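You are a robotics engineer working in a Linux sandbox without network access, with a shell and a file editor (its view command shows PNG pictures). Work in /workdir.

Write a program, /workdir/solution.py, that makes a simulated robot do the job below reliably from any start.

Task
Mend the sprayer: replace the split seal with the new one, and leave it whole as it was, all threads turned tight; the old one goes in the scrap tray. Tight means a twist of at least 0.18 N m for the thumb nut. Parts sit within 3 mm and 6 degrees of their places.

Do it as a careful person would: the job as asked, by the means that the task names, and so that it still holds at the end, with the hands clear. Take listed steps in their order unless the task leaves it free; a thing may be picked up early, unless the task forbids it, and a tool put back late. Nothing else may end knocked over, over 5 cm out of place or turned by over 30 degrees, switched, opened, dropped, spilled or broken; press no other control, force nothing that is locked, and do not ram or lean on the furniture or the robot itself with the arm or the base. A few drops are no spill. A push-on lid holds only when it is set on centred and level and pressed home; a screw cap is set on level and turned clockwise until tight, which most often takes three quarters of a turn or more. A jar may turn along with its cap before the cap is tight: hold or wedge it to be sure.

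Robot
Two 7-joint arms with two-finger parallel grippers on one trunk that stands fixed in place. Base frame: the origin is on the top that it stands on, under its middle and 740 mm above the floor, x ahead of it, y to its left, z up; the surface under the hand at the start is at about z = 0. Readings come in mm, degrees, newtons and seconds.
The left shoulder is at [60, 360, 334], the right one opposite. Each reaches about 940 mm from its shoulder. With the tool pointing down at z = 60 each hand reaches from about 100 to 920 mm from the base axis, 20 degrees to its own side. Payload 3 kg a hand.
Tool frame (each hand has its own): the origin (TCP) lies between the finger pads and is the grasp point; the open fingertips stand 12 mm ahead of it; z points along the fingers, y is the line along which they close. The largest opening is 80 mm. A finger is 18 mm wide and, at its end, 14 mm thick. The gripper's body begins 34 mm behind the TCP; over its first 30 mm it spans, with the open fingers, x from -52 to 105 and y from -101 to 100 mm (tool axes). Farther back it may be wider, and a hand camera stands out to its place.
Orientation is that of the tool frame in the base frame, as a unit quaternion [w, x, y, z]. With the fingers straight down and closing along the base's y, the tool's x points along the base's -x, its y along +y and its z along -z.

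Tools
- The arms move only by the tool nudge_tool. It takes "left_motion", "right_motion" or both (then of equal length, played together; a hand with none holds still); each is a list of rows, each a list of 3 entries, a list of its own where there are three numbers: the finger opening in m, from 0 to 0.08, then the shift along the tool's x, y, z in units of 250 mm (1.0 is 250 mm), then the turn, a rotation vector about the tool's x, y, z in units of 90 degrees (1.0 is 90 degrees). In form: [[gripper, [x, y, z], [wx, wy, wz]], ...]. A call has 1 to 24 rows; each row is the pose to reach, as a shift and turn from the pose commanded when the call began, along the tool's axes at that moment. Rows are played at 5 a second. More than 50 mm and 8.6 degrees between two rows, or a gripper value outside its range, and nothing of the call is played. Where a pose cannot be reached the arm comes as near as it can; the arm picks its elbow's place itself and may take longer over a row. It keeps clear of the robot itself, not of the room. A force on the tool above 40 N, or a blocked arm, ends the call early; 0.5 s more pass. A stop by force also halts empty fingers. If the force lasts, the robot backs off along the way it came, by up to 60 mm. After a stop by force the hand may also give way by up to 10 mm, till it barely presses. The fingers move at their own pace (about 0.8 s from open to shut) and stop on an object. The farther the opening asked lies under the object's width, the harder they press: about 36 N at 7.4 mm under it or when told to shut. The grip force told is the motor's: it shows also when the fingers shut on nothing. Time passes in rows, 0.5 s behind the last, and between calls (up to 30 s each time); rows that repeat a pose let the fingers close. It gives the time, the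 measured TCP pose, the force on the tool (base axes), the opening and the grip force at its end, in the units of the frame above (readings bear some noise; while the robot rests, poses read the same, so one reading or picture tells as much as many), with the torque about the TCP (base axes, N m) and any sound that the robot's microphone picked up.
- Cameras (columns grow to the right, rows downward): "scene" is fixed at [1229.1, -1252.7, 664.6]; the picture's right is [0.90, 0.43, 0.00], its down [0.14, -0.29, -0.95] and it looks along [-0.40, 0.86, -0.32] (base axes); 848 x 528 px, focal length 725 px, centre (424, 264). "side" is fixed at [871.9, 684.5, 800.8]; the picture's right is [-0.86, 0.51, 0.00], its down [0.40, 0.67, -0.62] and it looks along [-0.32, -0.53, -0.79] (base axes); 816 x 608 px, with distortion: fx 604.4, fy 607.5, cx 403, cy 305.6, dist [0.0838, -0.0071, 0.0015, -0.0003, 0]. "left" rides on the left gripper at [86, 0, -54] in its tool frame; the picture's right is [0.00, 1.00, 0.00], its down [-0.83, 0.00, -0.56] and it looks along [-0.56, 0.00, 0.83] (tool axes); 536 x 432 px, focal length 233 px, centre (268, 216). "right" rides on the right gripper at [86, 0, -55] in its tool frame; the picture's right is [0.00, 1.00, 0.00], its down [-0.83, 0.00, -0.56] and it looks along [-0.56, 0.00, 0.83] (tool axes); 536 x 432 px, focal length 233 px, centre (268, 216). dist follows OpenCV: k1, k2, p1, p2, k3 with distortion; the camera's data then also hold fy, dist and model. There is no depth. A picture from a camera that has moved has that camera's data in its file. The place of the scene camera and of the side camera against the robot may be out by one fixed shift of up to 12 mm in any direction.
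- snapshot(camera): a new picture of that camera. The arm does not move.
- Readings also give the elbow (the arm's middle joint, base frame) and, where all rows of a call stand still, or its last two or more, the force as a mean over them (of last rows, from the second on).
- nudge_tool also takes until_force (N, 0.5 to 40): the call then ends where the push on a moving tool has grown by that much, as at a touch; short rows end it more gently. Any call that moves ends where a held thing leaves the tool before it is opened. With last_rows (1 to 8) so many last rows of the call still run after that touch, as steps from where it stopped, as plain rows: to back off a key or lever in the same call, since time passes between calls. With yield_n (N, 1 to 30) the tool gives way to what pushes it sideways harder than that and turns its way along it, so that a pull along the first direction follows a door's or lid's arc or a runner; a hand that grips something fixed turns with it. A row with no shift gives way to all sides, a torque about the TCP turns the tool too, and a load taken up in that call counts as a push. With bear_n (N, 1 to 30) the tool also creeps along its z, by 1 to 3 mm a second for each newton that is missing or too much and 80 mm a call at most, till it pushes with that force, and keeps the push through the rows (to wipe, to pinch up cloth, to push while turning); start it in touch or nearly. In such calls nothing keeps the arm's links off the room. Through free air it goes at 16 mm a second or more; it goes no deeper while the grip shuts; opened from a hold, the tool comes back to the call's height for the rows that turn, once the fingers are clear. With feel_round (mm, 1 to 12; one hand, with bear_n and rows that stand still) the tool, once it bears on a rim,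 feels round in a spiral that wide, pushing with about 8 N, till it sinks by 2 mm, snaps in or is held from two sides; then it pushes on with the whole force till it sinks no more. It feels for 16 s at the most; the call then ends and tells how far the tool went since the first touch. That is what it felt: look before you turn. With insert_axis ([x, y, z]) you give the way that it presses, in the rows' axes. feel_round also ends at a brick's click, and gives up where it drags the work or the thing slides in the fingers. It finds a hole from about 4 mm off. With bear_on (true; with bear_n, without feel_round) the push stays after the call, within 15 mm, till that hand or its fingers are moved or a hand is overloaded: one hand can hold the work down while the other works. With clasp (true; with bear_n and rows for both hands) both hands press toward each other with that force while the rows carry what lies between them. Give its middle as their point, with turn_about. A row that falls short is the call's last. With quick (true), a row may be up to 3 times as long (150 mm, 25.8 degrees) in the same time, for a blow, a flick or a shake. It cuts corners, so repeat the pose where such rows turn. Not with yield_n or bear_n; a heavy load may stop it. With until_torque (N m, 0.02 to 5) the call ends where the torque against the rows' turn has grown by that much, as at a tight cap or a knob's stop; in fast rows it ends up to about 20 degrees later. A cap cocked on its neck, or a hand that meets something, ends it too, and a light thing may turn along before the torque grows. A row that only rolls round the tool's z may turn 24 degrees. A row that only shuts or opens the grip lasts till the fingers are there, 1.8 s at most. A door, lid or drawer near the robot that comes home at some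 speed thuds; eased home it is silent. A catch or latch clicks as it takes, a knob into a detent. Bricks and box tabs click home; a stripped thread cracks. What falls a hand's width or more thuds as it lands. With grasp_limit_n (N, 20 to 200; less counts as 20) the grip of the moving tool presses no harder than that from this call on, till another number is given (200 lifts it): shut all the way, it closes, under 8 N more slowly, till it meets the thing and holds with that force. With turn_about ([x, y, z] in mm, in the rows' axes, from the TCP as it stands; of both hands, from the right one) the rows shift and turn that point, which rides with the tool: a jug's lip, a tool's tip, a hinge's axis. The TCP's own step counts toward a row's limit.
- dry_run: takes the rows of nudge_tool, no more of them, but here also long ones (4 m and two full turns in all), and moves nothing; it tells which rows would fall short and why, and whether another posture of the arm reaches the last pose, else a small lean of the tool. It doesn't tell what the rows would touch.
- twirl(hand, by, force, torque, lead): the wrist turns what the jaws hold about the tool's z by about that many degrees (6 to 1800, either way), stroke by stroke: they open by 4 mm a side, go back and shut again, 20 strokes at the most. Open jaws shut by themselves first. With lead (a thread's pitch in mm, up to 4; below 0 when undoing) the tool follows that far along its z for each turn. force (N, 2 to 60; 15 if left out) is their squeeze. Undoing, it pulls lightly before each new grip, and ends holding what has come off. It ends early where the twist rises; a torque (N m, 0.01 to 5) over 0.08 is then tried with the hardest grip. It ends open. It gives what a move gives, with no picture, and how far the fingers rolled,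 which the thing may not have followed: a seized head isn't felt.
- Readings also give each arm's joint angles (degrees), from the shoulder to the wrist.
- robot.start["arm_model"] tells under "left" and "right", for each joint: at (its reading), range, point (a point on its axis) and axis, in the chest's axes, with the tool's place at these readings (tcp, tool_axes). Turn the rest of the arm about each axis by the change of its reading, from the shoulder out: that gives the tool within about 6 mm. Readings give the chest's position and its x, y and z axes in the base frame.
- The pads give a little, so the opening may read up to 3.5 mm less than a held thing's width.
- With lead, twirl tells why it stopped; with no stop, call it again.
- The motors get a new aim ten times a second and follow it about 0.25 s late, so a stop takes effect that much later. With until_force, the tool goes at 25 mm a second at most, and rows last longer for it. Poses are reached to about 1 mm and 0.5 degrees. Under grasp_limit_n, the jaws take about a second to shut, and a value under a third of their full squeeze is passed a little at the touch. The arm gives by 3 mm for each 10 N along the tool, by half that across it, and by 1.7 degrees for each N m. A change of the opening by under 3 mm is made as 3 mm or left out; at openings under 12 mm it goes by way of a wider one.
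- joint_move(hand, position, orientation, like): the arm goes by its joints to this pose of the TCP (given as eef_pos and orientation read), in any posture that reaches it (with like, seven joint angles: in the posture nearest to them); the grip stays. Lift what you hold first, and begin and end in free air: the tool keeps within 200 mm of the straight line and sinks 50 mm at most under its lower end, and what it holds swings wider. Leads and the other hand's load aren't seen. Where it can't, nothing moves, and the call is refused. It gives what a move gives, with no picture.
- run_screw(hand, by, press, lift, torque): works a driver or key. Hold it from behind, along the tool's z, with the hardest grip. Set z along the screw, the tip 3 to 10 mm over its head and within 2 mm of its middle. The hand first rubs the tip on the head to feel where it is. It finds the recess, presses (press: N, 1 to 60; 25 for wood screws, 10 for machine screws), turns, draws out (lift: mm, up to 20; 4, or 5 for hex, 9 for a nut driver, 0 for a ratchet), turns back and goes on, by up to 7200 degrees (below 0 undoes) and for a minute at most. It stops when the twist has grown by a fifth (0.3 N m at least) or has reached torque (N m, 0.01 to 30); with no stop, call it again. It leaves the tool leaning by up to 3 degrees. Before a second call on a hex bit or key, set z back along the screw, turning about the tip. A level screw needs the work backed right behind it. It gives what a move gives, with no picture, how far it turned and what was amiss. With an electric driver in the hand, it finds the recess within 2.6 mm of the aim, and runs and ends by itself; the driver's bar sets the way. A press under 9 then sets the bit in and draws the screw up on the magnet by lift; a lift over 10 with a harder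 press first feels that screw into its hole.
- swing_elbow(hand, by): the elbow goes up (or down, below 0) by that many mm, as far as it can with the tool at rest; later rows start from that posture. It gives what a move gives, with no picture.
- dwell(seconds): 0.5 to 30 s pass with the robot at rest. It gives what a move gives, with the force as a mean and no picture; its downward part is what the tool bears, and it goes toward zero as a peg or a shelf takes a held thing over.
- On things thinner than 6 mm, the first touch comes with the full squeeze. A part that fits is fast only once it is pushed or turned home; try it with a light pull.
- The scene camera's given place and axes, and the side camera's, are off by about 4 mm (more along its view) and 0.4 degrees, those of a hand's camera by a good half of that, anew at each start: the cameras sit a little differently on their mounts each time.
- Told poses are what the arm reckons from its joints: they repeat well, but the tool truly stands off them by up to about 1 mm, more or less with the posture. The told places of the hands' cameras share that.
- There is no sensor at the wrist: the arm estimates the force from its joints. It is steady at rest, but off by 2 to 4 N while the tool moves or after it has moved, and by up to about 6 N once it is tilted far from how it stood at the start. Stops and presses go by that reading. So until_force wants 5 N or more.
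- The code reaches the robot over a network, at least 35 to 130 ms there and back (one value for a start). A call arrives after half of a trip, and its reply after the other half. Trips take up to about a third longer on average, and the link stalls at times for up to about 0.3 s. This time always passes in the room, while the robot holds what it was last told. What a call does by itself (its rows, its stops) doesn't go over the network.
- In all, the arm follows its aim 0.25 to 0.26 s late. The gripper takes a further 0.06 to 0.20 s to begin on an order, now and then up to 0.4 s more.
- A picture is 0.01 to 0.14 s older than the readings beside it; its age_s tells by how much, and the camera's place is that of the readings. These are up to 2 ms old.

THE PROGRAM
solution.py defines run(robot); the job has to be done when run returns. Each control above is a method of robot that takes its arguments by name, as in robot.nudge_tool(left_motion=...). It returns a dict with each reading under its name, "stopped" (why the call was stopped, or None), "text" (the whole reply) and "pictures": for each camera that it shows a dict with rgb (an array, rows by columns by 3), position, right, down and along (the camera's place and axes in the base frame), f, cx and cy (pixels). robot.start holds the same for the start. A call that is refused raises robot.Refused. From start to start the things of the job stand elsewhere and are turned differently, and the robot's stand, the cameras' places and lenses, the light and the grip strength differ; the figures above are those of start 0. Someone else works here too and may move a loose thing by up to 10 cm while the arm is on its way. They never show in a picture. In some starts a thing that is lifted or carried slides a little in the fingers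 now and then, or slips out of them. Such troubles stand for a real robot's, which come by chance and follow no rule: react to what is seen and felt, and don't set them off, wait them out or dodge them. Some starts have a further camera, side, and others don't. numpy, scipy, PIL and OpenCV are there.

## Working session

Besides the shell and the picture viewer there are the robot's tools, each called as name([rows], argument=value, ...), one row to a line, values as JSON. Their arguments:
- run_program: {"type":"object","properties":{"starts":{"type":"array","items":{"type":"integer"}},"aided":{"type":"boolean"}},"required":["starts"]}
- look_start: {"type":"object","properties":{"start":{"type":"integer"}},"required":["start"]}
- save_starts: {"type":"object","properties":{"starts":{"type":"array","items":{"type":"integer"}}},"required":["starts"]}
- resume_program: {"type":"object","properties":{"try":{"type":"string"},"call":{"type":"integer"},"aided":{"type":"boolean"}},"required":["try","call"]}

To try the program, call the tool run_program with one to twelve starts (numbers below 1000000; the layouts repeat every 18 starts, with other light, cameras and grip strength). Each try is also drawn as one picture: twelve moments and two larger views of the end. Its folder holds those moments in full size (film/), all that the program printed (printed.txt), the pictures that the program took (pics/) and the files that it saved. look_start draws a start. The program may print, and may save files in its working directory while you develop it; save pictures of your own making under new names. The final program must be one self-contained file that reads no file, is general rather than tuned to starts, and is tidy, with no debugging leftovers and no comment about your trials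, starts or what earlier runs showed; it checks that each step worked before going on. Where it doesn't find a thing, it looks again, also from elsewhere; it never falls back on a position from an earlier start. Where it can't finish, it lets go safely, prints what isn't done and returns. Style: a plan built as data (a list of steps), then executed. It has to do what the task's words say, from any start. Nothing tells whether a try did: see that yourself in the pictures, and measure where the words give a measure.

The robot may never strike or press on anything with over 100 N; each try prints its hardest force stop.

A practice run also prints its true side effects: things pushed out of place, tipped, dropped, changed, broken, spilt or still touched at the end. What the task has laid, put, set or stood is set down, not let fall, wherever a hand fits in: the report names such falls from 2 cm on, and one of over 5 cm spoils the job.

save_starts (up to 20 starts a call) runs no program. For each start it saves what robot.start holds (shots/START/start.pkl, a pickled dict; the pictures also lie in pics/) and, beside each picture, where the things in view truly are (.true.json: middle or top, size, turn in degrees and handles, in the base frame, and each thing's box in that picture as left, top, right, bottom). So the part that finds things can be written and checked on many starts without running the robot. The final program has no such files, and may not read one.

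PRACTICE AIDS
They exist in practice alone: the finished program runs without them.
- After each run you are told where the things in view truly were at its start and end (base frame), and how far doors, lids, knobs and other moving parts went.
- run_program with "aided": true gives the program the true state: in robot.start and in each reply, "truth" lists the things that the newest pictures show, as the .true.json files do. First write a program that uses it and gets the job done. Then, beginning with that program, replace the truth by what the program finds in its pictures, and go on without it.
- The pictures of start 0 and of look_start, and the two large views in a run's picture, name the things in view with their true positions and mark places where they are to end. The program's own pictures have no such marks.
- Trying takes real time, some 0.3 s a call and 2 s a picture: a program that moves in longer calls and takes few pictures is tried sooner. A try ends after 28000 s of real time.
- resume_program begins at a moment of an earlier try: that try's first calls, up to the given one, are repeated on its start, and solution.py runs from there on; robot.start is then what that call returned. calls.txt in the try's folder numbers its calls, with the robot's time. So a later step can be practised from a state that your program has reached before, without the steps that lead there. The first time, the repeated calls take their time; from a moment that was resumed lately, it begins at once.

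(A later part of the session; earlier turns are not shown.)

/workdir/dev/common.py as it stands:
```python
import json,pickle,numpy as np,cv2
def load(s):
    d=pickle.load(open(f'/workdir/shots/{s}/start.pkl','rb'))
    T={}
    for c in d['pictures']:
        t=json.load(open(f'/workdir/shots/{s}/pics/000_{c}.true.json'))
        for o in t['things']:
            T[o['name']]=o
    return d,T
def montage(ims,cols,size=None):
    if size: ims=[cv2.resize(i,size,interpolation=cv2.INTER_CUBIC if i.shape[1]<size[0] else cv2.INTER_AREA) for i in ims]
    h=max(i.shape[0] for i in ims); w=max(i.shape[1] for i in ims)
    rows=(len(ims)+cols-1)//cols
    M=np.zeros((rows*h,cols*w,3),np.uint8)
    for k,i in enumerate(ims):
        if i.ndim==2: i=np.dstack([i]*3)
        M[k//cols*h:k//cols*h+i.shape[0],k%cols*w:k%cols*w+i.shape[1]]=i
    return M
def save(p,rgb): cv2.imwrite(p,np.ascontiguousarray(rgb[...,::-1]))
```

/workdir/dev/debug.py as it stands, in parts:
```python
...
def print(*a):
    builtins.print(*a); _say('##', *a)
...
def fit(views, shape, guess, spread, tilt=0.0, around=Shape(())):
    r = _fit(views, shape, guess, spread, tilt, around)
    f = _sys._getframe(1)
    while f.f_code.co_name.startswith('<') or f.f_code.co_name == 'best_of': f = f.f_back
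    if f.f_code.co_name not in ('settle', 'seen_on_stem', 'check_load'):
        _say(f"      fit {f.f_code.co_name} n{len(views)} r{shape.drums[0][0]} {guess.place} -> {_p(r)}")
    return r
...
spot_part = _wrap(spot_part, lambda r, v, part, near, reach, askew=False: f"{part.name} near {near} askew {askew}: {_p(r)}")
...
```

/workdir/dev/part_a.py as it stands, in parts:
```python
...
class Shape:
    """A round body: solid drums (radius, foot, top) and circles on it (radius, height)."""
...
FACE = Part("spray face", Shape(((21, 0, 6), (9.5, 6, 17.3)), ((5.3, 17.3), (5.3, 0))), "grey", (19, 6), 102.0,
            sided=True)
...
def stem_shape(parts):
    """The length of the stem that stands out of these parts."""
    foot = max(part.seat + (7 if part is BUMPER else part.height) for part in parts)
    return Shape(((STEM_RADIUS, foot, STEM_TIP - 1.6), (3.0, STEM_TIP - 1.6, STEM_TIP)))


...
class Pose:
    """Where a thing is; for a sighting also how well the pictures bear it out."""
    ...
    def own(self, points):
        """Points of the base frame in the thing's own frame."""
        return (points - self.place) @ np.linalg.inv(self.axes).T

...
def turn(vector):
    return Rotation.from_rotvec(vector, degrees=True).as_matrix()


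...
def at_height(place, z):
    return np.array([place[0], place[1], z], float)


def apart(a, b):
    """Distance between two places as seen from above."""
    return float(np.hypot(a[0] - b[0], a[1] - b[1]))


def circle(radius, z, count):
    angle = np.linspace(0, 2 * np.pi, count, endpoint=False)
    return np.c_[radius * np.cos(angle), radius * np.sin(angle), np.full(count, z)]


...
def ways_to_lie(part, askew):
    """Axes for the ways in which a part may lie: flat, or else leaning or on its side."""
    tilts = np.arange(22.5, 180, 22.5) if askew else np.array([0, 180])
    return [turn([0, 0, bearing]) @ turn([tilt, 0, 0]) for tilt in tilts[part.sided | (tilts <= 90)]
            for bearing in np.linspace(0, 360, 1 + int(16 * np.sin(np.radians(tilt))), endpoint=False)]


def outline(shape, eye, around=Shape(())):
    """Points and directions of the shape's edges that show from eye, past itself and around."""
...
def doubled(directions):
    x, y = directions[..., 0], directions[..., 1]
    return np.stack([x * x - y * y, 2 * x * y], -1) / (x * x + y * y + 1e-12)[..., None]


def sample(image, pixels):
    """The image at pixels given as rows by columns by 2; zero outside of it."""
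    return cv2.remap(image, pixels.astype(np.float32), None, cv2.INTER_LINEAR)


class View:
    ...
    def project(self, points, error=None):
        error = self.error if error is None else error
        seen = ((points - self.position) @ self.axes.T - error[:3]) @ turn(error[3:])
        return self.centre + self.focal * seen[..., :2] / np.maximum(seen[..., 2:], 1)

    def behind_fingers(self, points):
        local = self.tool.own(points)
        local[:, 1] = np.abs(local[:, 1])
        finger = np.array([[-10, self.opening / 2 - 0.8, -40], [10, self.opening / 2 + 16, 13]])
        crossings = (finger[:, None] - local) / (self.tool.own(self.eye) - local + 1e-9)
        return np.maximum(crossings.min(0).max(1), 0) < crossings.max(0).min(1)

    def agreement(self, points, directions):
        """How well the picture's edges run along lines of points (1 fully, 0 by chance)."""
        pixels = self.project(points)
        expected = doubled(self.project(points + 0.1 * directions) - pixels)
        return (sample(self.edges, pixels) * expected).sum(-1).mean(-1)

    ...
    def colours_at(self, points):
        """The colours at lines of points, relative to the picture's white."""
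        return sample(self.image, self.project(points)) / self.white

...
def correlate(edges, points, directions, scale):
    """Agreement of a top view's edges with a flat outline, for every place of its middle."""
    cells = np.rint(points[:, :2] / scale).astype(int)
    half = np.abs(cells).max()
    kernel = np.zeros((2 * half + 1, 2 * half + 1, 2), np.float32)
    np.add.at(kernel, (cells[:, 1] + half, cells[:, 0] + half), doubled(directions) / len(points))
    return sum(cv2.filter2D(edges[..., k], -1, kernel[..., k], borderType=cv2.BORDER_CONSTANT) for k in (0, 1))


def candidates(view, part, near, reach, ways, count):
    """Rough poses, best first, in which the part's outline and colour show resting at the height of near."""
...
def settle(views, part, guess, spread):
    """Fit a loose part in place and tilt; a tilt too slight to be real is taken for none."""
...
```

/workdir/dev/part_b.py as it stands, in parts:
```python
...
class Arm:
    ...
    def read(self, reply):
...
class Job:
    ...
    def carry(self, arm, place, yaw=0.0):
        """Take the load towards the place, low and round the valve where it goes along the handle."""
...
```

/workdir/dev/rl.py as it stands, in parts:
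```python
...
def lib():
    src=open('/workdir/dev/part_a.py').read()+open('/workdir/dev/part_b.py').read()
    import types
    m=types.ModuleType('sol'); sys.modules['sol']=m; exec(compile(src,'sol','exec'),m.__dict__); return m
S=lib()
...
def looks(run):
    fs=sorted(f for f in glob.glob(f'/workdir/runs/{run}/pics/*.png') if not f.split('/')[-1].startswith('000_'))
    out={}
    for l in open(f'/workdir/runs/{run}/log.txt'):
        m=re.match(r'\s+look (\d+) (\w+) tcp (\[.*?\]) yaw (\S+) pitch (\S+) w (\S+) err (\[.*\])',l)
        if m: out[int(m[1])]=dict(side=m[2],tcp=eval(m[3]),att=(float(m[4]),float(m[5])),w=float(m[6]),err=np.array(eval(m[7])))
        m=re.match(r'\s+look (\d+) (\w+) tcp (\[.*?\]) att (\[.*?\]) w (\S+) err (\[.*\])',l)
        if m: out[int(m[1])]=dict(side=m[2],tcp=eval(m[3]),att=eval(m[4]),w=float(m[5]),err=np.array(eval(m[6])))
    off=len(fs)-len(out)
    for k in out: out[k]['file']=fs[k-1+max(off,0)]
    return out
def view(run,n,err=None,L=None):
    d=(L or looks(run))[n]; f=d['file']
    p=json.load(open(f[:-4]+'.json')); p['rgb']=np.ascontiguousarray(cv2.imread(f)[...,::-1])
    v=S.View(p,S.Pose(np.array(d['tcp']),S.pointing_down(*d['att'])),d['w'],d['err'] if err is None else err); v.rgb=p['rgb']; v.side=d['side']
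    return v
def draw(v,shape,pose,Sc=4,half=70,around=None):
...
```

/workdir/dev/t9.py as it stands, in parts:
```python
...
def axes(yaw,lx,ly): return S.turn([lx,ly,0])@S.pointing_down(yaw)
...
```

```bash
cd /workdir/runs; grep -n "spray face is no longer" 026_start8/log.txt | head -3; n=$(grep -n "spray face is no longer" 026_start8/log.txt | sed -n 2p | cut -d: -f1); sed -n "$((n-34)),${n}p" 026_start8/log.txt | grep -v "nudge" | cut -c1-170
```

```text
1571:## put on the spray face: the spray face is no longer where it was
1605:## put on the spray face: the spray face is no longer where it was
1634:## put on the spray face: the spray face is no longer where it was
## put on the spray face: the spray face is no longer where it was
      TRUE spray face [593.0, -121.0, 20.0] tilt 90
      look 320 right tcp [646.4, 40.5, 165.5] att [0.0, 0.0, 0.0] w 75.9 err [0.073, 1.461, 0.581, -0.086, -0.23, 0.097]
      TRUE spray face [593.0, -121.0, 20.0] tilt 90
      look 321 right tcp [596.0, 40.6, 165.1] att [0.0, -0.23, 0.0] w 75.9 err [0.073, 1.461, 0.581, -0.086, -0.23, 0.097]
      seen_on_stem spray face: None (0.2s)
      TRUE spray face [593.0, -121.0, 20.0] tilt 90
      look 322 right tcp [525.3, 83.6, 165.6] att [0.0, -0.23, 0.0] w 75.9 err [0.073, 1.461, 0.581, -0.086, -0.23, 0.097]
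      spot_part spray face near [500.6  83.7   4. ] askew False: [498.5  83.4  20.8] tilt 171 q 0.84 e 45 (0.7s)
      TRUE spray face [593.0, -121.0, 20.0] tilt 90
      look 323 right tcp [553.5, 133.1, 164.6] att [0.0, 0.23, 0.11] w 75.9 err [0.073, 1.461, 0.581, -0.086, -0.23, 0.097]
      make_out spray face: [500.4  84.6  14.5] tilt 180 q 0.79 e 86 axis [ 0. -0. -1.] (4.1s)
      grasps [(-25, 0, 8), (0, 0, 10), (-5, 0, 12)] (0.8s)
      can_reach (array([500.4,  84.6,  18.3]), np.int64(-25), 0) True (0.0s)
      TRUE spray face [593.0, -121.0, 20.0] tilt 90
      look 324 right tcp [500.6, 84.8, 50.1] att [-24.96, 0.27, -0.17] w 59.8 err [0.073, 1.461, 0.581, -0.086, -0.23, 0.097]
      make_out spray face: [500.6  84.1  10.9] tilt 180 q 0.72 e 115 axis [ 0. -0. -1.] (4.3s)
      fit confirm n1 r21 [500.6  84.1  10.9] -> [499.9  85.5  10.9] tilt 180 q 0.55 e 19
      TRUE spray face [593.0, -121.0, 20.0] tilt 90
      look 325 right tcp [500.7, 84.3, 15.8] att [-24.96, -0.14, 0.09] w 59.8 err [0.073, 1.461, 0.581, -0.086, -0.23, 0.097]
      fit confirm n1 r21 [500.6  84.1  14.9] -> [501.5  84.8  14.9] tilt 180 q 0.13 e -29
## put on the spray face: the spray face is no longer where it was
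```

```bash
cd /workdir/dev; cat > t40.py <<'E'
from rl import *
import os
rows={}
for run in sorted(os.listdir('/workdir/runs')):
    if not os.path.exists(f'/workdir/runs/{run}/log.txt') or int(run[:3])<16: continue
    try: L=looks(run)
    except Exception as e: continue
    last=None; out=[]
    for l in open(f'/workdir/runs/{run}/log.txt'):
        m=re.match(r'\s+look (\d+)',l)
        if m: last=int(m[1])
        m=re.match(r'\s+(make_out|spot_part) (spray face|split seal|thumb nut).*?: \[(.*?)\] tilt (\d+) q (\S+)',l)
        if m and m[4]=='0' and float(m[5])>0.6 and last in L:
            part={'spray face':S.FACE,'split seal':S.OLD_SEAL,'thumb nut':S.NUT}[m[2]]
            try: v=view(run,last,L=L)
            except Exception: continue
            p=S.Pose(np.array(m[3].split(),float))
            c=v.colours_at(p.carry(S.circle(*part.band,32))[None])[0]
            rows.setdefault(m[2],[]).append((run,np.median(c[:,1])))
for k,r in rows.items():
    g=np.array([x[1] for x in r]); print(k,len(g),np.percentile(g,[0,2,10,50,90,98,100]))
    print('  low',sorted((round(float(x[1]),2),x[0]) for x in r)[:4],'high',sorted((round(float(x[1]),2),x[0]) for x in r)[-4:])
E
python t40.py
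```

```text
thumb nut 58 [0.12 0.13 0.14 0.26 0.51 0.63 0.65]
  low [(0.12, '026_start9'), (0.13, '024_start1'), (0.13, '025_start5'), (0.13, '026_start9')] high [(0.51, '025_start5'), (0.57, '025_start6'), (0.64, '024_start0'), (0.65, '024_start0')]
spray face 51 [0.37 0.42 0.46 0.58 1.11 1.16 1.18]
  low [(0.37, '022_start0'), (0.42, '022_start2'), (0.45, '022_start2'), (0.45, '024_start3')] high [(1.14, '024_start0'), (1.14, '024_start0'), (1.16, '024_start4'), (1.18, '024_start3')]
split seal 4 [0.06 0.06 0.06 0.07 0.09 0.1  0.1 ]
  low [(0.06, '024_start1'), (0.07, '024_start1'), (0.08, '024_start0'), (0.1, '024_start1')] high [(0.06, '024_start1'), (0.07, '024_start1'), (0.08, '024_start0'), (0.1, '024_start1')]
```

```bash
cd /workdir/runs; grep -n "make_out spray face" 026_start8/log.txt | cut -c1-140 | head -30; grep -n "spot_part spray face" 026_start8/log.txt | grep -v None | cut -c1-160 | head -20
```

```text
591:      make_out spray face: None axis None (2.7s)
599:      make_out spray face: None axis None (2.4s)
607:      make_out spray face: None axis None (2.4s)
616:      make_out spray face: None axis None (2.5s)
621:      make_out spray face: None axis None (2.7s)
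627:      make_out spray face: None axis None (2.4s)
635:      make_out spray face: None axis None (2.7s)
643:      make_out spray face: None axis None (2.7s)
651:      make_out spray face: None axis None (2.3s)
659:      make_out spray face: None axis None (2.4s)
671:      make_out spray face: None axis None (2.7s)
681:      make_out spray face: None axis None (2.4s)
690:      make_out spray face: None axis None (2.3s)
696:      make_out spray face: None axis None (3.0s)
701:      make_out spray face: None axis None (4.0s)
709:      make_out spray face: None axis None (2.6s)
719:      make_out spray face: None axis None (2.7s)
728:      make_out spray face: None axis None (2.5s)
737:      make_out spray face: None axis None (2.9s)
745:      make_out spray face: None axis None (5.1s)
753:      make_out spray face: None axis None (3.9s)
761:      make_out spray face: None axis None (3.1s)
774:      make_out spray face: None axis None (2.7s)
894:      make_out spray face: None axis None (4.3s)
902:      make_out spray face: None axis None (2.5s)
910:      make_out spray face: None axis None (4.1s)
919:      make_out spray face: None axis None (4.5s)
927:      make_out spray face: None axis None (4.6s)
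935:      make_out spray face: None axis None (4.3s)
943:      make_out spray face: None axis None (2.9s)
586:      spot_part spray face near [ 510. -135.    4.] askew True: [ 527.6 -176.2   22.9] tilt 100 q 0.57 e 28 (12.0s)
592:      spot_part spray face near [ 370. -135.    4.] askew True: [ 480.4 -172.4   26.3] tilt 97 q 0.64 e 37 (11.9s)
600:      spot_part spray face near [ 510. -270.    4.] askew True: [ 606.5 -379.1   22.4] tilt 65 q 0.54 e 24 (11.8s)
609:      spot_part spray face near [510.   0.   4.] askew True: [614.1 -33.4  20.5] tilt 128 q 0.69 e 51 (12.0s)
617:      spot_part spray face near [585.5  41.3  40. ] askew True: [575.3   3.4  61.6] tilt 128 q 0.54 e 23 (2.0s)
623:      spot_part spray face near [585.5  41.3 119.3] askew True: [548.1  30.3 132.3] tilt 45 q 0.60 e 23 (2.0s)
628:      spot_part spray face near [ 650. -135.    4.] askew True: [ 646.9 -179.8   22.1] tilt 77 q 0.55 e 23 (11.9s)
636:      spot_part spray face near [370.   0.   4.] askew True: [514.9  11.8  21.2] tilt 136 q 0.69 e 45 (12.0s)
644:      spot_part spray face near [ 650. -270.    4.] askew True: [ 649.1 -381.9   21.9] tilt 62 q 0.54 e 23 (12.0s)
652:      spot_part spray face near [ 510. -405.    4.] askew True: [ 621.  -389.5   22.9] tilt 99 q 0.63 e 37 (11.9s)
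664:      spot_part spray face near [ 370. -405.    4.] askew True: [ 400.9 -313.7   23.6] tilt 112 q 0.57 e 27 (11.8s)
673:      spot_part spray face near [510. 135.   4.] askew True: [608.7 227.3  26.5] tilt 102 q 0.54 e 23 (12.1s)
682:      spot_part spray face near [370. 135.   4.] askew True: [307.7   5.8  24.8] tilt 85 q 0.59 e 31 (12.0s)
692:      spot_part spray face near [ 510. -540.    4.] askew True: [ 500.8 -638.6   23.5] tilt 63 q 0.55 e 25 (12.0s)
697:      spot_part spray face near [ 370. -540.    4.] askew True: [ 428.8 -638.2   25.3] tilt 64 q 0.58 e 29 (12.7s)
702:      spot_part spray face near [ 650. -540.    4.] askew True: [ 606.6 -638.5   23.3] tilt 63 q 0.54 e 24 (15.2s)
711:      spot_part spray face near [370. 270.   4.] askew True: [289.3 192.   23.2] tilt 82 q 0.52 e 20 (16.0s)
721:      spot_part spray face near [510. 405.   4.] askew True: [558.9 348.7  25.9] tilt 113 q 0.61 e 32 (17.2s)
730:      spot_part spray face near [650. 405.   4.] askew True: [626.7 551.   25.7] tilt 125 q 0.55 e 28 (14.7s)
738:      spot_part spray face near [510. 540.   4.] askew True: [598.6 553.7  28. ] tilt 92 q 0.54 e 22 (12.5s)
```

```bash
cd /workdir/dev; sed -n 583,591p ../runs/026_start8/log.txt | grep -v nudge | cut -c1-150; cat > t41.py <<'E'
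from rl import *
run='026_start8'; L=looks(run)
lines=open(f'/workdir/runs/{run}/log.txt').read().split('\n')
T=np.array([593,-121,20.])
ims=[];ns=[]
for n,d in L.items():
    if d['side']=='right' and S.apart(d['tcp'],T)<130 and n>25 and d['tcp'][2]<170 and n<200: ns.append(n)
print(ns,[L[n]['tcp'] for n in ns])
for n in ns[:8]:
    v=view(run,n,L=L); c=v.project(T[None])[0].astype(int); half=36;Sc=5
    M=np.float32([[Sc,0,Sc*(half-c[0])],[0,Sc,Sc*(half-c[1])]])
    ims.append(cv2.warpAffine(v.rgb,M,(2*half*Sc,2*half*Sc),flags=cv2.INTER_CUBIC))
save(montage(ims,4),'/workdir/out/edge.png') if False else cv2.imwrite('/workdir/out/edge.png',montage(ims,4)[...,::-1])
E
python t41.py; cat common.py | head -40
```

```text
      TRUE spray face [593.0, -121.0, 20.0] tilt 90
      look 127 left tcp [675.3, 540.6, 164.7] att [0.23, 0.0, 0.0] w 80.0 err [0.685, 1.274, -1.354, -0.097, -0.041, 0.082]
      spot_part spray face near [650. 540.   4.] askew False: None (0.5s)
      spot_part spray face near [ 510. -135.    4.] askew True: [ 527.6 -176.2   22.9] tilt 100 q 0.57 e 28 (12.0s)
      TRUE spray face [593.0, -121.0, 20.0] tilt 90
      look 128 right tcp [581.0, -225.4, 164.8] att [0.11, 0.23, -0.11] w 36.8 err [0.073, 1.461, 0.581, -0.086, -0.23, 0.097]
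      make_out spray face: None axis None (2.7s)
[26, 55, 56, 57, 65, 66, 67, 68, 69, 78, 100, 101, 106, 128, 129, 130, 133, 134, 135, 136, 137, 140, 167, 168, 169, 174, 196, 197, 198, 199] [[674.9, -134.5, 164.7], [604.5, -78.4, 165.2], [635.8, -129.0, 165.3], [684.6, -198.6, 164.6], [652.0, -53.2, 165.0], [682.5, -103.8, 164.8], [618.3, -38.1, 164.9], [615.2, -15.6, 164.9], [615.1, -15.6, 164.9], [575.3, -34.4, 165.2], [497.0, -166.0, 165.3], [535.1, -135.0, 164.7], [675.2, -134.4, 164.9], [581.0, -225.4, 164.8], [504.3, -172.8, 166.0], [535.0, -222.9, 165.8], [639.3, -33.1, 164.7], [669.3, -83.4, 164.6], [630.8, -46.5, 165.5], [603.3, -19.2, 165.1], [672.2, -180.3, 164.8], [569.8, -38.8, 163.8], [497.4, -166.5, 165.5], [567.4, -228.1, 165.3], [534.5, -134.5, 165.1], [675.1, -134.6, 164.2], [637.8, -40.9, 165.9], [668.1, -91.1, 165.0], [538.3, -176.5, 164.6], [569.2, -226.4, 164.8]]
import json,pickle,numpy as np,cv2
def load(s):
    d=pickle.load(open(f'/workdir/shots/{s}/start.pkl','rb'))
    T={}
    for c in d['pictures']:
        t=json.load(open(f'/workdir/shots/{s}/pics/000_{c}.true.json'))
        for o in t['things']:
            T[o['name']]=o
    return d,T
def montage(ims,cols,size=None):
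    if size: ims=[cv2.resize(i,size,interpolation=cv2.INTER_CUBIC if i.shape[1]<size[0] else cv2.INTER_AREA) for i in ims]
    h=max(i.shape[0] for i in ims); w=max(i.shape[1] for i in ims)
    rows=(len(ims)+cols-1)//cols
    M=np.zeros((rows*h,cols*w,3),np.uint8)
    for k,i in enumerate(ims):
        if i.ndim==2: i=np.dstack([i]*3)
        M[k//cols*h:k//cols*h+i.shape[0],k%cols*w:k%cols*w+i.shape[1]]=i
    return M
def save(p,rgb): cv2.imwrite(p,np.ascontiguousarray(rgb[...,::-1]))
```

View /workdir/out/edge.png

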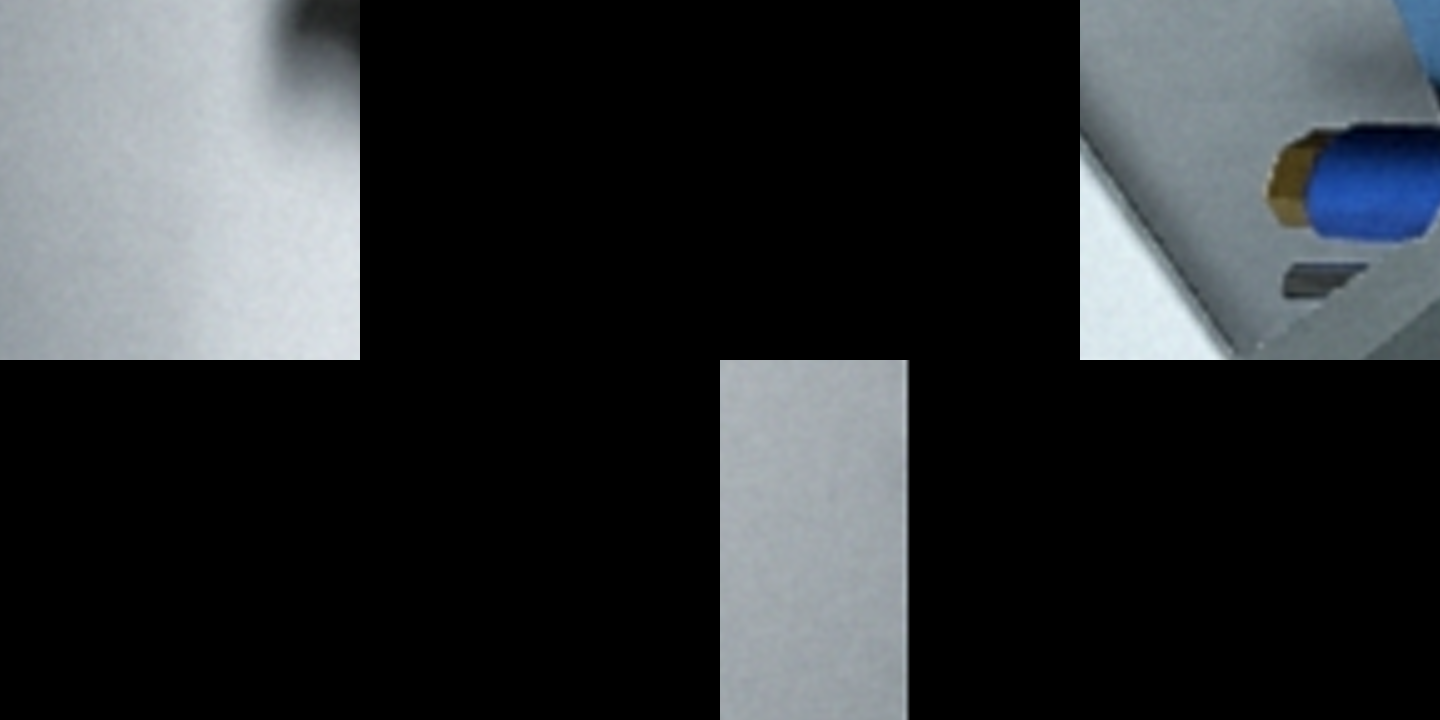

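```bash
cd /workdir/runs/026_start8; ls pics/*.png | wc -l; ls pics/*.png | sed -n '1,8p;95,104p' | tr '\n' ' '; ls pics/*.png | tail -3; grep -c "      look " log.txt
```

```text
369
pics/000_left.png pics/000_right.png pics/000_scene.png pics/000_side.png pics/003_right.png pics/006_right.png pics/008_right.png pics/010_right.png pics/208_right.png pics/210_right.png pics/213_right.png pics/215_right.png pics/219_left.png pics/221_left.png pics/223_left.png pics/226_left.png pics/228_left.png pics/230_left.png pics/992_right.png
pics/994_right.png
pics/996_right.png
365
```

```bash
cd /workdir/dev; sed -i "s|if not f.split('/')\[-1\].startswith('000_'))|if not f.split('/')[-1].startswith('000_')); fs.sort(key=lambda f:int(f.split('/')[-1].split('_')[0]))|" rl.py; python t41.py | cut -c1-50; python t40.py
```

```text
[26, 55, 56, 57, 65, 66, 67, 68, 69, 78, 100, 101,
thumb nut 58 [0.12 0.13 0.14 0.26 0.51 0.63 0.65]
  low [(0.12, '026_start9'), (0.13, '024_start1'), (0.13, '025_start5'), (0.13, '026_start9')] high [(0.51, '025_start5'), (0.57, '025_start6'), (0.64, '024_start0'), (0.65, '024_start0')]
spray face 51 [0.37 0.42 0.46 0.58 1.11 1.16 1.18]
  low [(0.37, '022_start0'), (0.42, '022_start2'), (0.45, '022_start2'), (0.45, '024_start3')] high [(1.14, '024_start0'), (1.14, '024_start0'), (1.16, '024_start4'), (1.18, '024_start3')]
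split seal 4 [0.06 0.06 0.06 0.07 0.09 0.1  0.1 ]
  low [(0.06, '024_start1'), (0.07, '024_start1'), (0.08, '024_start0'), (0.1, '024_start1')] high [(0.06, '024_start1'), (0.07, '024_start1'), (0.08, '024_start0'), (0.1, '024_start1')]
```

View /workdir/out/edge.png

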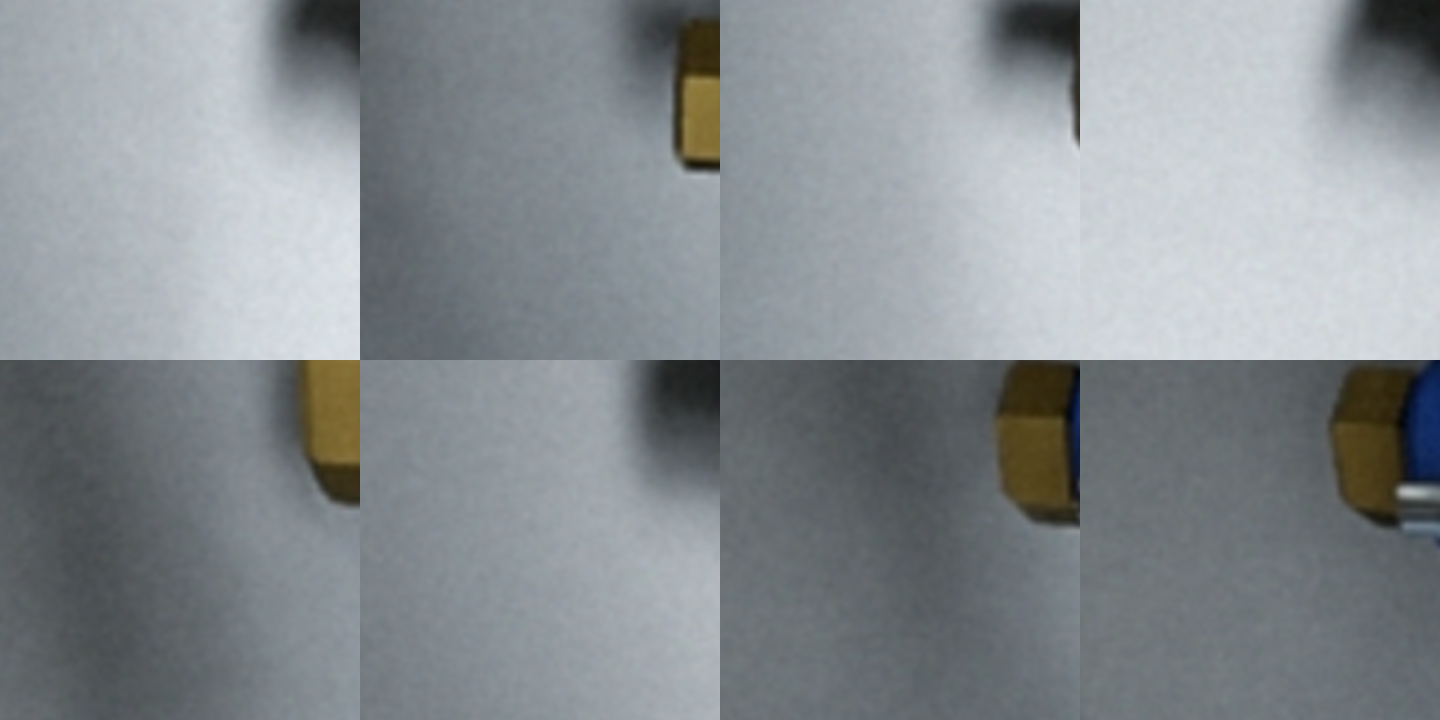

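```bash
cd /workdir/dev; sed -i 's/for n in ns\[:8\]/for n in [101,106,128,129,130,133,134,140]/; s/half=36;Sc=5/half=30;Sc=5/' t41.py; python t41.py >/dev/null; grep -n "make_out spray face" ../runs/026_start8/log.txt | grep -v None | cut -c1-140 | head -8
```

```text
960:      make_out spray face: [ 597.6 -129.    19.3] tilt 91 q 0.54 e 50 axis [-0.4  0.9 -0. ] (3.6s)
1515:      make_out spray face: [551.  277.8  19. ] tilt 173 q 0.76 e 80 axis [ 0.  -0.1 -1. ] (3.3s)
1523:      make_out spray face: [550.9 277.1  15.1] tilt 180 q 0.72 e 116 axis [ 0. -0. -1.] (4.7s)
1556:      make_out spray face: [500.6  83.7  13.4] tilt 180 q 0.74 e 82 axis [ 0. -0. -1.] (4.3s)
1564:      make_out spray face: [500.5  84.5  11.4] tilt 180 q 0.67 e 98 axis [ 0. -0. -1.] (4.9s)
1590:      make_out spray face: [500.4  84.6  14.5] tilt 180 q 0.79 e 86 axis [ 0. -0. -1.] (4.1s)
1598:      make_out spray face: [500.6  84.1  10.9] tilt 180 q 0.72 e 115 axis [ 0. -0. -1.] (4.3s)
1624:      make_out spray face: [500.5  85.2  16.2] tilt 172 q 0.78 e 88 axis [ 0.  -0.1 -1. ] (3.0s)
```

View /workdir/out/edge.png

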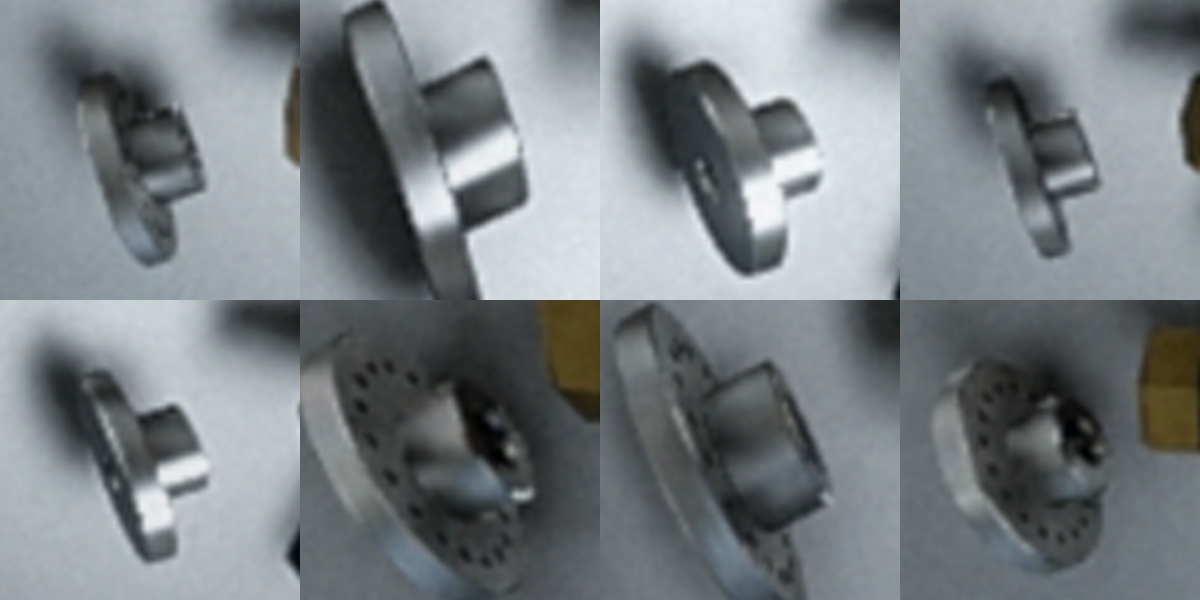

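```bash
cd /workdir/dev; cat > t42.py <<'E'
from rl import *
import time
run='026_start8'; L=looks(run)
T=np.array([593,-121,20.])
def test():
    for n in [101,106,128,129,130,134,140,100,102,103,104,105,107]:
        v=view(run,n,L=L)
        ax=S.turn([0,0,25])@S.turn([-90,0,0])
        g=S.Pose(np.array([597,-129,21.]),ax)
        s=S.settle([v],S.FACE,g,(2,2,2))
        near=S.at_height(v.tool.place-[25,0,0],4)
        t=time.time()
        r=S.spot_part(v,S.FACE,near,150,True)
        print(n,'dist',round(S.apart(near,T)),'true q %.2f tilt %.0f'%(s.quality,s.tilt),'| found',r and (r.place.round(),round(r.tilt),round(r.quality,2),round(r.evidence)),'%.0fs'%(time.time()-t))
test()
E
python t42.py
```

```text
101 dist 84 true q 0.46 tilt 92 | found (array([ 528., -176.,   23.]), 100, 0.57, 28) 18s
106 dist 59 true q 0.62 tilt 90 | found (array([ 645., -180.,   21.]), 77, 0.55, 23) 15s
128 dist 111 true q 0.54 tilt 90 | found (array([ 641., -193.,   23.]), 77, 0.53, 23) 14s
129 dist 125 true q 0.49 tilt 91 | found (array([ 498., -177.,   25.]), 89, 0.59, 31) 14s
130 dist 131 true q 0.54 tilt 90 | found (array([ 645., -193.,   24.]), 77, 0.57, 28) 14s
134 dist 64 true q 0.58 tilt 92 | found (array([ 680., -186.,   22.]), 64, 0.53, 23) 13s
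140 dist 95 true q 0.46 tilt 93 | found (array([601.,  12.,  28.]), 119, 0.58, 27) 12s
100 dist 129 true q 0.48 tilt 91 | found (array([ 586., -178.,   24.]), 89, 0.53, 21) 12s
102 dist 223 true q 0.47 tilt 92 | found (array([ 481., -172.,   26.]), 97, 0.64, 37) 13s
103 dist 171 true q 0.54 tilt 90 | found (array([ 566., -375.,   22.]), 65, 0.54, 24) 12s
104 dist 268 true q 0.42 tilt 90 | found None 12s
105 dist 148 true q 0.57 tilt 92 | found (array([614., -34.,  21.]), 128, 0.7, 53) 12s
107 dist 255 true q 0.63 tilt 90 | found (array([514.,   3.,  21.]), 136, 0.67, 43) 12s
```

```bash
cd /workdir/dev; cat > t43.py <<'E'
from rl import *
run='026_start8'; L=looks(run)
ns=[101,106,128,129,130,134]
vs=[view(run,n,L=L) for n in ns]
g=S.Pose(np.array([597,-129,21.]),S.turn([0,0,25])@S.turn([-90,0,0]))
s=S.settle(vs,S.FACE,g,(2,2,2)); print(s.place,s.tilt,s.quality)
ims=[draw(v,S.FACE.shape,s,Sc=6,half=36) for v in vs]
save('/workdir/out/edge.png',montage(ims,3))
import itertools
res=[]
for R,t,r,h in itertools.product((20.5,21,21.5),(5,5.5,6,6.5),(9,9.5,10,10.5),(17,17.5,18,18.5,19)):
    sh=S.Shape(((R,0,t),(r,t,h)),((5.3,h),(5.3,0)))
    f=S.fit(vs,sh,s,(0.4,0.4,0.4),tilt=0)
    res.append((round(f.quality,3),R,t,r,h))
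print(sorted(res)[::-1][:8])
E
time python t43.py
```

```text
[ 597.03 -129.2    21.33] 90.32699174044726 0.5102834755012241
[(0.532, 20.5, 6, 9, 18.5), (0.532, 20.5, 6, 9, 17.5), (0.532, 20.5, 5.5, 9, 18), (0.531, 20.5, 6, 9, 18), (0.53, 20.5, 6.5, 9, 18), (0.529, 20.5, 6, 9.5, 17.5), (0.528, 20.5, 6, 9.5, 18), (0.528, 20.5, 5.5, 9.5, 18)]
real	0m7.820s
user	0m7.744s
sys	0m0.284s
```

View /workdir/out/edge.png

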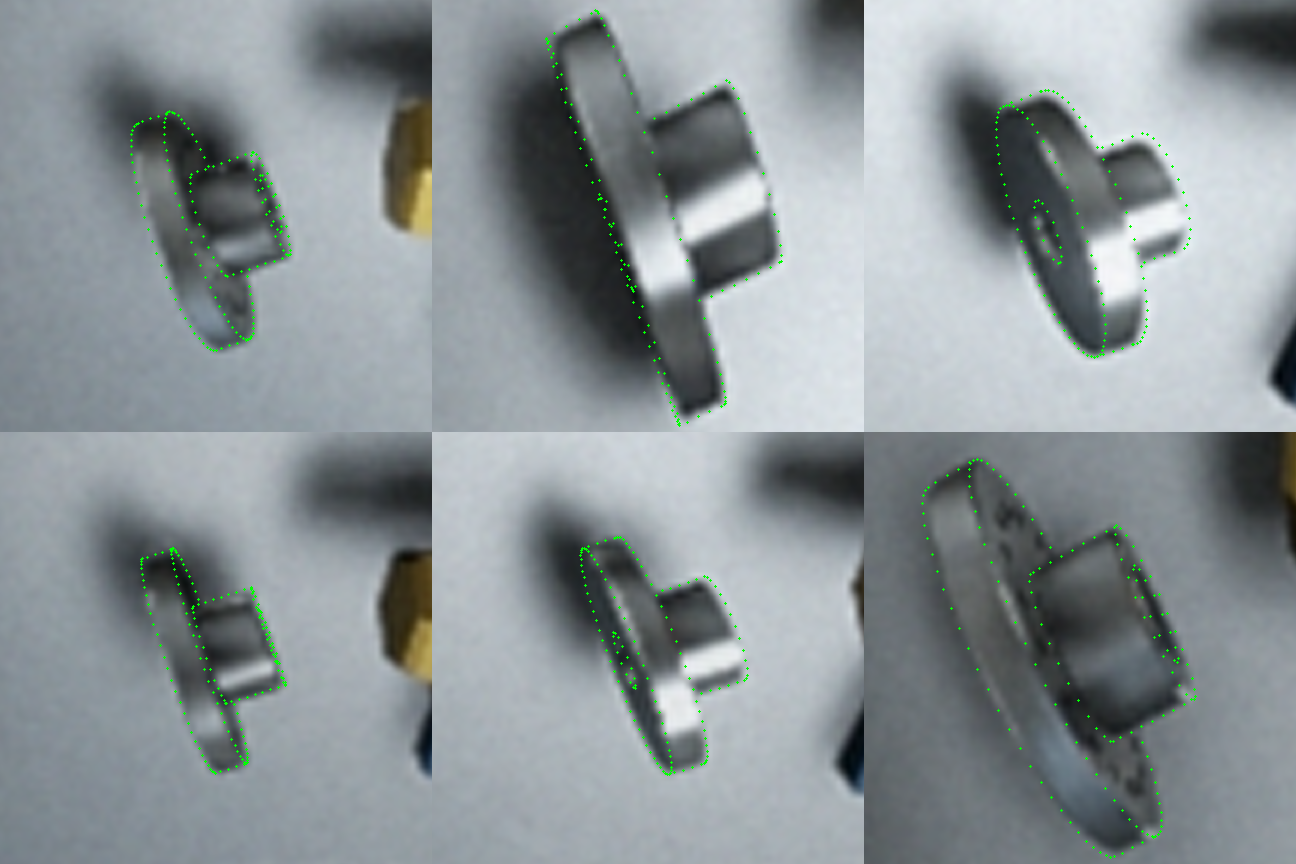

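```bash
cd /workdir/dev; cp part_a.py bak_a1.py; cp part_b.py bak_b1.py; python - <<'E'
s=open('part_a.py').read()
s=s.replace('''def sample(image, pixels):''','''def template(directions):
    """The edge field expected along an outline, weighted so that straight edges alone earn little."""
    expected = doubled(directions)
    bias = expected.mean(-2, keepdims=True)
    along = (expected * bias).sum(-1, keepdims=True)
    weights = np.clip(1 - along * (bias ** 2).sum(-1, keepdims=True) / ((along ** 2).mean(-2, keepdims=True) + 1e-12), 0.15, 2)
    return expected * weights / weights.sum(-2, keepdims=True)


def sample(image, pixels):''')
s=s.replace('''        expected = doubled(self.project(points + 0.1 * directions) - pixels)
        return (sample(self.edges, pixels) * expected).sum(-1).mean(-1)''','''        expected = template(self.project(points + 0.1 * directions) - pixels)
        return (sample(self.edges, pixels) * expected).sum((-2, -1))''')
s=s.replace("doubled(directions) / len(points))","template(directions))")
open('part_a.py','w').write(s)
E
python t42.py
```

```text
101 dist 84 true q 0.39 tilt 92 | found None 13s
106 dist 59 true q 0.62 tilt 90 | found None 13s
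128 dist 111 true q 0.57 tilt 90 | found None 12s
129 dist 125 true q 0.41 tilt 91 | found None 12s
130 dist 131 true q 0.49 tilt 90 | found None 18s
134 dist 64 true q 0.53 tilt 92 | found None 18s
140 dist 95 true q 0.46 tilt 93 | found None 15s
100 dist 129 true q 0.41 tilt 91 | found None 13s
102 dist 223 true q 0.43 tilt 92 | found None 12s
103 dist 171 true q 0.52 tilt 90 | found None 16s
104 dist 268 true q 0.50 tilt 90 | found None 20s
105 dist 148 true q 0.57 tilt 92 | found (array([ 593., -123.,   23.]), 89, 0.61, 28) 26s
107 dist 255 true q 0.71 tilt 90 | found None 22s
```

```bash
cd /workdir/dev; cat > t44.py <<'E'
from rl import *
import time
run='026_start8'; L=looks(run)
T=np.array([597,-129,20.])
for n in [101,106,128,129,130,134,140,100]:
    v=view(run,n,L=L)
    near=S.at_height(v.tool.place-[25,0,0],4)
    t=time.time()
    c=S.candidates(v,S.FACE,near,150,S.ways_to_lie(S.FACE,True),400)
    t=time.time()-t
    good=[(k,round(float(s.quality),2),round(s.tilt),round(float(np.degrees(np.arccos(s.axes[:,2]@[-0.42,0.9,0]))))) for k,s in enumerate(c) if S.apart(s.place,T)<14]
    print(n,'top',[round(float(s.quality),2) for s in c[:12:4]],'true ranks',good[:4],'%.0fs'%t)
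    fs=[S.settle([v],S.FACE,s,(2,2,4)) for s in c[:12]]
    print('    settled',[(round(f.quality,2),round(S.apart(f.place,T))) for f in fs])
E
python t44.py
```

```text
101 top [0.8, 0.58, 0.38] true ranks [(14, 0.36, 135, 66), (20, 0.35, 135, 50), (25, 0.33, 112, 27), (42, 0.31, 68, 41)] 23s
    settled [(0.64, 199), (0.6, 199), (0.68, 199), (0.54, 198), (0.53, 198), (0.53, 195), (0.65, 196), (0.63, 199), (0.47, 198), (0.38, 197), (0.33, 102), (0.33, 101)]
106 top [0.48, 0.46, 0.45] true ranks [(84, 0.37, 90, 9), (149, 0.35, 158, 95)] 19s
    settled [(0.47, 177), (0.43, 185), (0.44, 177), (0.46, 172), (0.41, 175), (0.35, 177), (0.36, 178), (0.29, 182), (0.37, 74), (0.36, 176), (0.4, 159), (0.4, 175)]
128 top [0.52, 0.43, 0.4] true ranks [(9, 0.4, 68, 26), (35, 0.33, 90, 9), (78, 0.28, 112, 27), (139, 0.26, 90, 16)] 16s
    settled [(0.44, 195), (0.37, 21), (0.38, 20), (0.33, 194), (0.49, 194), (0.47, 196), (0.42, 19), (0.45, 20), (0.46, 20), (0.37, 2), (0.4, 195), (0.37, 27)]
129 top [0.82, 0.71, 0.57] true ranks [(29, 0.38, 90, 16), (94, 0.28, 135, 130), (148, 0.26, 112, 43), (151, 0.26, 112, 27)] 13s
    settled [(0.71, 195), (0.62, 198), (0.75, 195), (0.67, 198), (0.68, 198), (0.65, 197), (0.7, 197), (0.74, 196), (0.92, 195), (0.53, 198), (0.47, 198), (0.57, 196)]
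130 top [0.7, 0.36, 0.33] true ranks [(8, 0.33, 90, 9), (120, 0.25, 90, 16), (135, 0.25, 68, 26), (136, 0.25, 135, 46)] 12s
    settled [(0.95, 195), (0.95, 195), (0.96, 195), (0.37, 19), (0.58, 195), (0.34, 21), (0.36, 20), (0.57, 197), (0.38, 3), (0.28, 192), (0.37, 19), (0.96, 195)]
134 top [0.5, 0.47, 0.46] true ranks [(0, 0.5, 112, 26), (27, 0.43, 112, 27), (46, 0.42, 135, 46), (61, 0.41, 112, 148)] 14s
    settled [(0.41, 3), (0.45, 172), (0.38, 172), (0.4, 171), (0.47, 175), (0.44, 209), (0.44, 178), (0.37, 173), (0.49, 161), (0.41, 172), (0.38, 87), (0.43, 180)]
140 top [0.46, 0.4, 0.39] true ranks [(1, 0.42, 90, 154), (2, 0.41, 158, 76), (14, 0.37, 135, 107), (16, 0.37, 158, 95)] 15s
    settled [(0.39, 181), (0.38, 10), (0.37, 4), (0.36, 81), (0.31, 19), (0.29, 180), (0.32, 152), (0.39, 81), (0.38, 65), (0.39, 216), (0.38, 105), (0.37, 61)]
100 top [0.8, 0.66, 0.58] true ranks [(33, 0.36, 112, 27), (95, 0.28, 112, 26), (136, 0.26, 68, 41), (149, 0.26, 158, 68)] 15s
    settled [(0.69, 198), (0.74, 195), (0.71, 198), (0.73, 198), (0.67, 197), (0.74, 196), (0.76, 195), (0.75, 197), (0.94, 195), (0.45, 196), (0.5, 198), (0.58, 196)]
```

```bash
cd /workdir/dev; cat > t45.py <<'E'
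from rl import *
import os
parts={'thumb nut':S.NUT,'spray face':S.FACE,'bumper':S.BUMPER,'diffuser':S.DIFFUSER,'split seal':S.OLD_SEAL,'new seal':S.NEW_SEAL}
def both(v,shape,pose,around=S.Shape(())):
    P,D=S.outline(shape,pose.own(v.eye),around); k=~v.behind_fingers(pose.carry(P)); P,D=pose.carry(P[k]),D[k]@pose.axes.T
    px=v.project(P); d=v.project(P+0.1*D)-px; e=S.sample(v.edges,px[None])[0]
    return float((e*S.doubled(d)).sum(-1).mean()),float((e*S.template(d)).sum())
rows={}; seal=[]
for run in sorted(os.listdir('/workdir/runs')):
    if not os.path.exists(f'/workdir/runs/{run}/log.txt') or int(run[:3]) not in (20,21,22,24,25,26): continue
    L=looks(run); last=None; part=None
    for l in open(f'/workdir/runs/{run}/log.txt'):
        if l.startswith('====='): part=next((p for k,p in parts.items() if k in l),None)
        m=re.match(r'\s+look (\d+)',l)
        if m: last=int(m[1])
        m=re.match(r'\s+(make_out|check_load|fit confirm|seen_on_stem).*\[(.*?)\] tilt (\d+) q (\S+)',l)
        if m and part and last in L and float(m[4])>0.4:
            v=view(run,last,L=L); p=np.array(m[2].split(),float); around=S.Shape(())
            if m[1]=='check_load':
                if m[3]!='180': continue
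                pose=S.Pose(v.tool.carry(p),v.tool.axes@S.turn([180,0,0]))
            else:
                if m[3]!='0': continue
                pose=S.Pose(p)
                if p[2]>70 and part is not S.NUT: around=S.stem_shape([part])
            a,b=both(v,part.shape,pose,around)
            rows.setdefault((m[1],part.name),[]).append((a,b))
            if part is S.OLD_SEAL: seal.append((round(float(np.median(v.colours_at(pose.carry(S.circle(*part.band,32))[None])[0][:,1])),2),m[1]))
for k,r in sorted(rows.items()):
    r=np.array(r); d=r[:,1]-r[:,0]; print(k,len(r),'old min/med',r[:,0].min().round(2),np.median(r[:,0]).round(2),'new',r[:,1].min().round(2),np.median(r[:,1]).round(2),'diff',d.min().round(2),d.max().round(2))
print(sorted(seal)[::-1][:12])
E
time python t45.py
```

```text
('check_load', 'bumper') 31 old min/med 0.4 0.57 new 0.28 0.4 diff -0.22 -0.03
('check_load', 'diffuser') 31 old min/med 0.7 0.8 new 0.61 0.76 diff -0.13 -0.01
('check_load', 'new seal') 21 old min/med 0.69 0.74 new 0.58 0.64 diff -0.16 -0.03
('check_load', 'split seal') 13 old min/med 0.61 0.65 new 0.55 0.6 diff -0.08 -0.0
('check_load', 'spray face') 27 old min/med 0.74 0.81 new 0.67 0.78 diff -0.09 0.02
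('check_load', 'thumb nut') 23 old min/med 0.49 0.65 new 0.4 0.58 diff -0.18 -0.04
('fit confirm', 'bumper') 43 old min/med 0.46 0.77 new 0.47 0.77 diff -0.03 0.01
('fit confirm', 'diffuser') 44 old min/med 0.59 0.82 new 0.6 0.82 diff -0.01 0.01
('fit confirm', 'new seal') 26 old min/med 0.72 0.9 new 0.73 0.9 diff -0.01 0.01
('fit confirm', 'split seal') 17 old min/med 0.59 0.65 new 0.62 0.67 diff 0.01 0.04
('fit confirm', 'spray face') 36 old min/med 0.53 0.7 new 0.56 0.68 diff -0.02 0.04
('fit confirm', 'thumb nut') 43 old min/med 0.43 0.69 new 0.45 0.69 diff -0.03 0.02
('make_out', 'bumper') 32 old min/med 0.71 0.95 new 0.71 0.95 diff -0.01 0.0
('make_out', 'diffuser') 33 old min/med 0.81 0.86 new 0.81 0.86 diff -0.0 0.0
('make_out', 'new seal') 22 old min/med 0.87 0.94 new 0.88 0.94 diff -0.0 0.0
('make_out', 'split seal') 4 old min/med 0.75 0.79 new 0.76 0.79 diff 0.0 0.01
('make_out', 'spray face') 27 old min/med 0.45 0.7 new 0.45 0.71 diff -0.01 0.0
('make_out', 'thumb nut') 46 old min/med 0.37 0.81 new 0.43 0.8 diff -0.03 0.07
('seen_on_stem', 'bumper') 12 old min/med 0.85 0.88 new 0.85 0.88 diff -0.0 0.0
('seen_on_stem', 'diffuser') 13 old min/med 0.75 0.9 new 0.75 0.9 diff 0.0 0.0
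('seen_on_stem', 'new seal') 11 old min/med 0.85 0.88 new 0.85 0.88 diff -0.0 0.01
('seen_on_stem', 'spray face') 14 old min/med 0.78 0.94 new 0.78 0.94 diff -0.0 0.0
('seen_on_stem', 'thumb nut') 10 old min/med 0.75 0.78 new 0.74 0.77 diff -0.02 0.01
[(0.1, 'make_out'), (0.1, 'fit confirm'), (0.1, 'fit confirm'), (0.09, 'fit confirm'), (0.09, 'check_load'), (0.08, 'make_out'), (0.08, 'fit confirm'), (0.08, 'fit confirm'), (0.08, 'fit confirm'), (0.08, 'fit confirm'), (0.08, 'fit confirm'), (0.08, 'check_load')]
real	1m19.039s
user	1m5.474s
sys	0m13.476s
```

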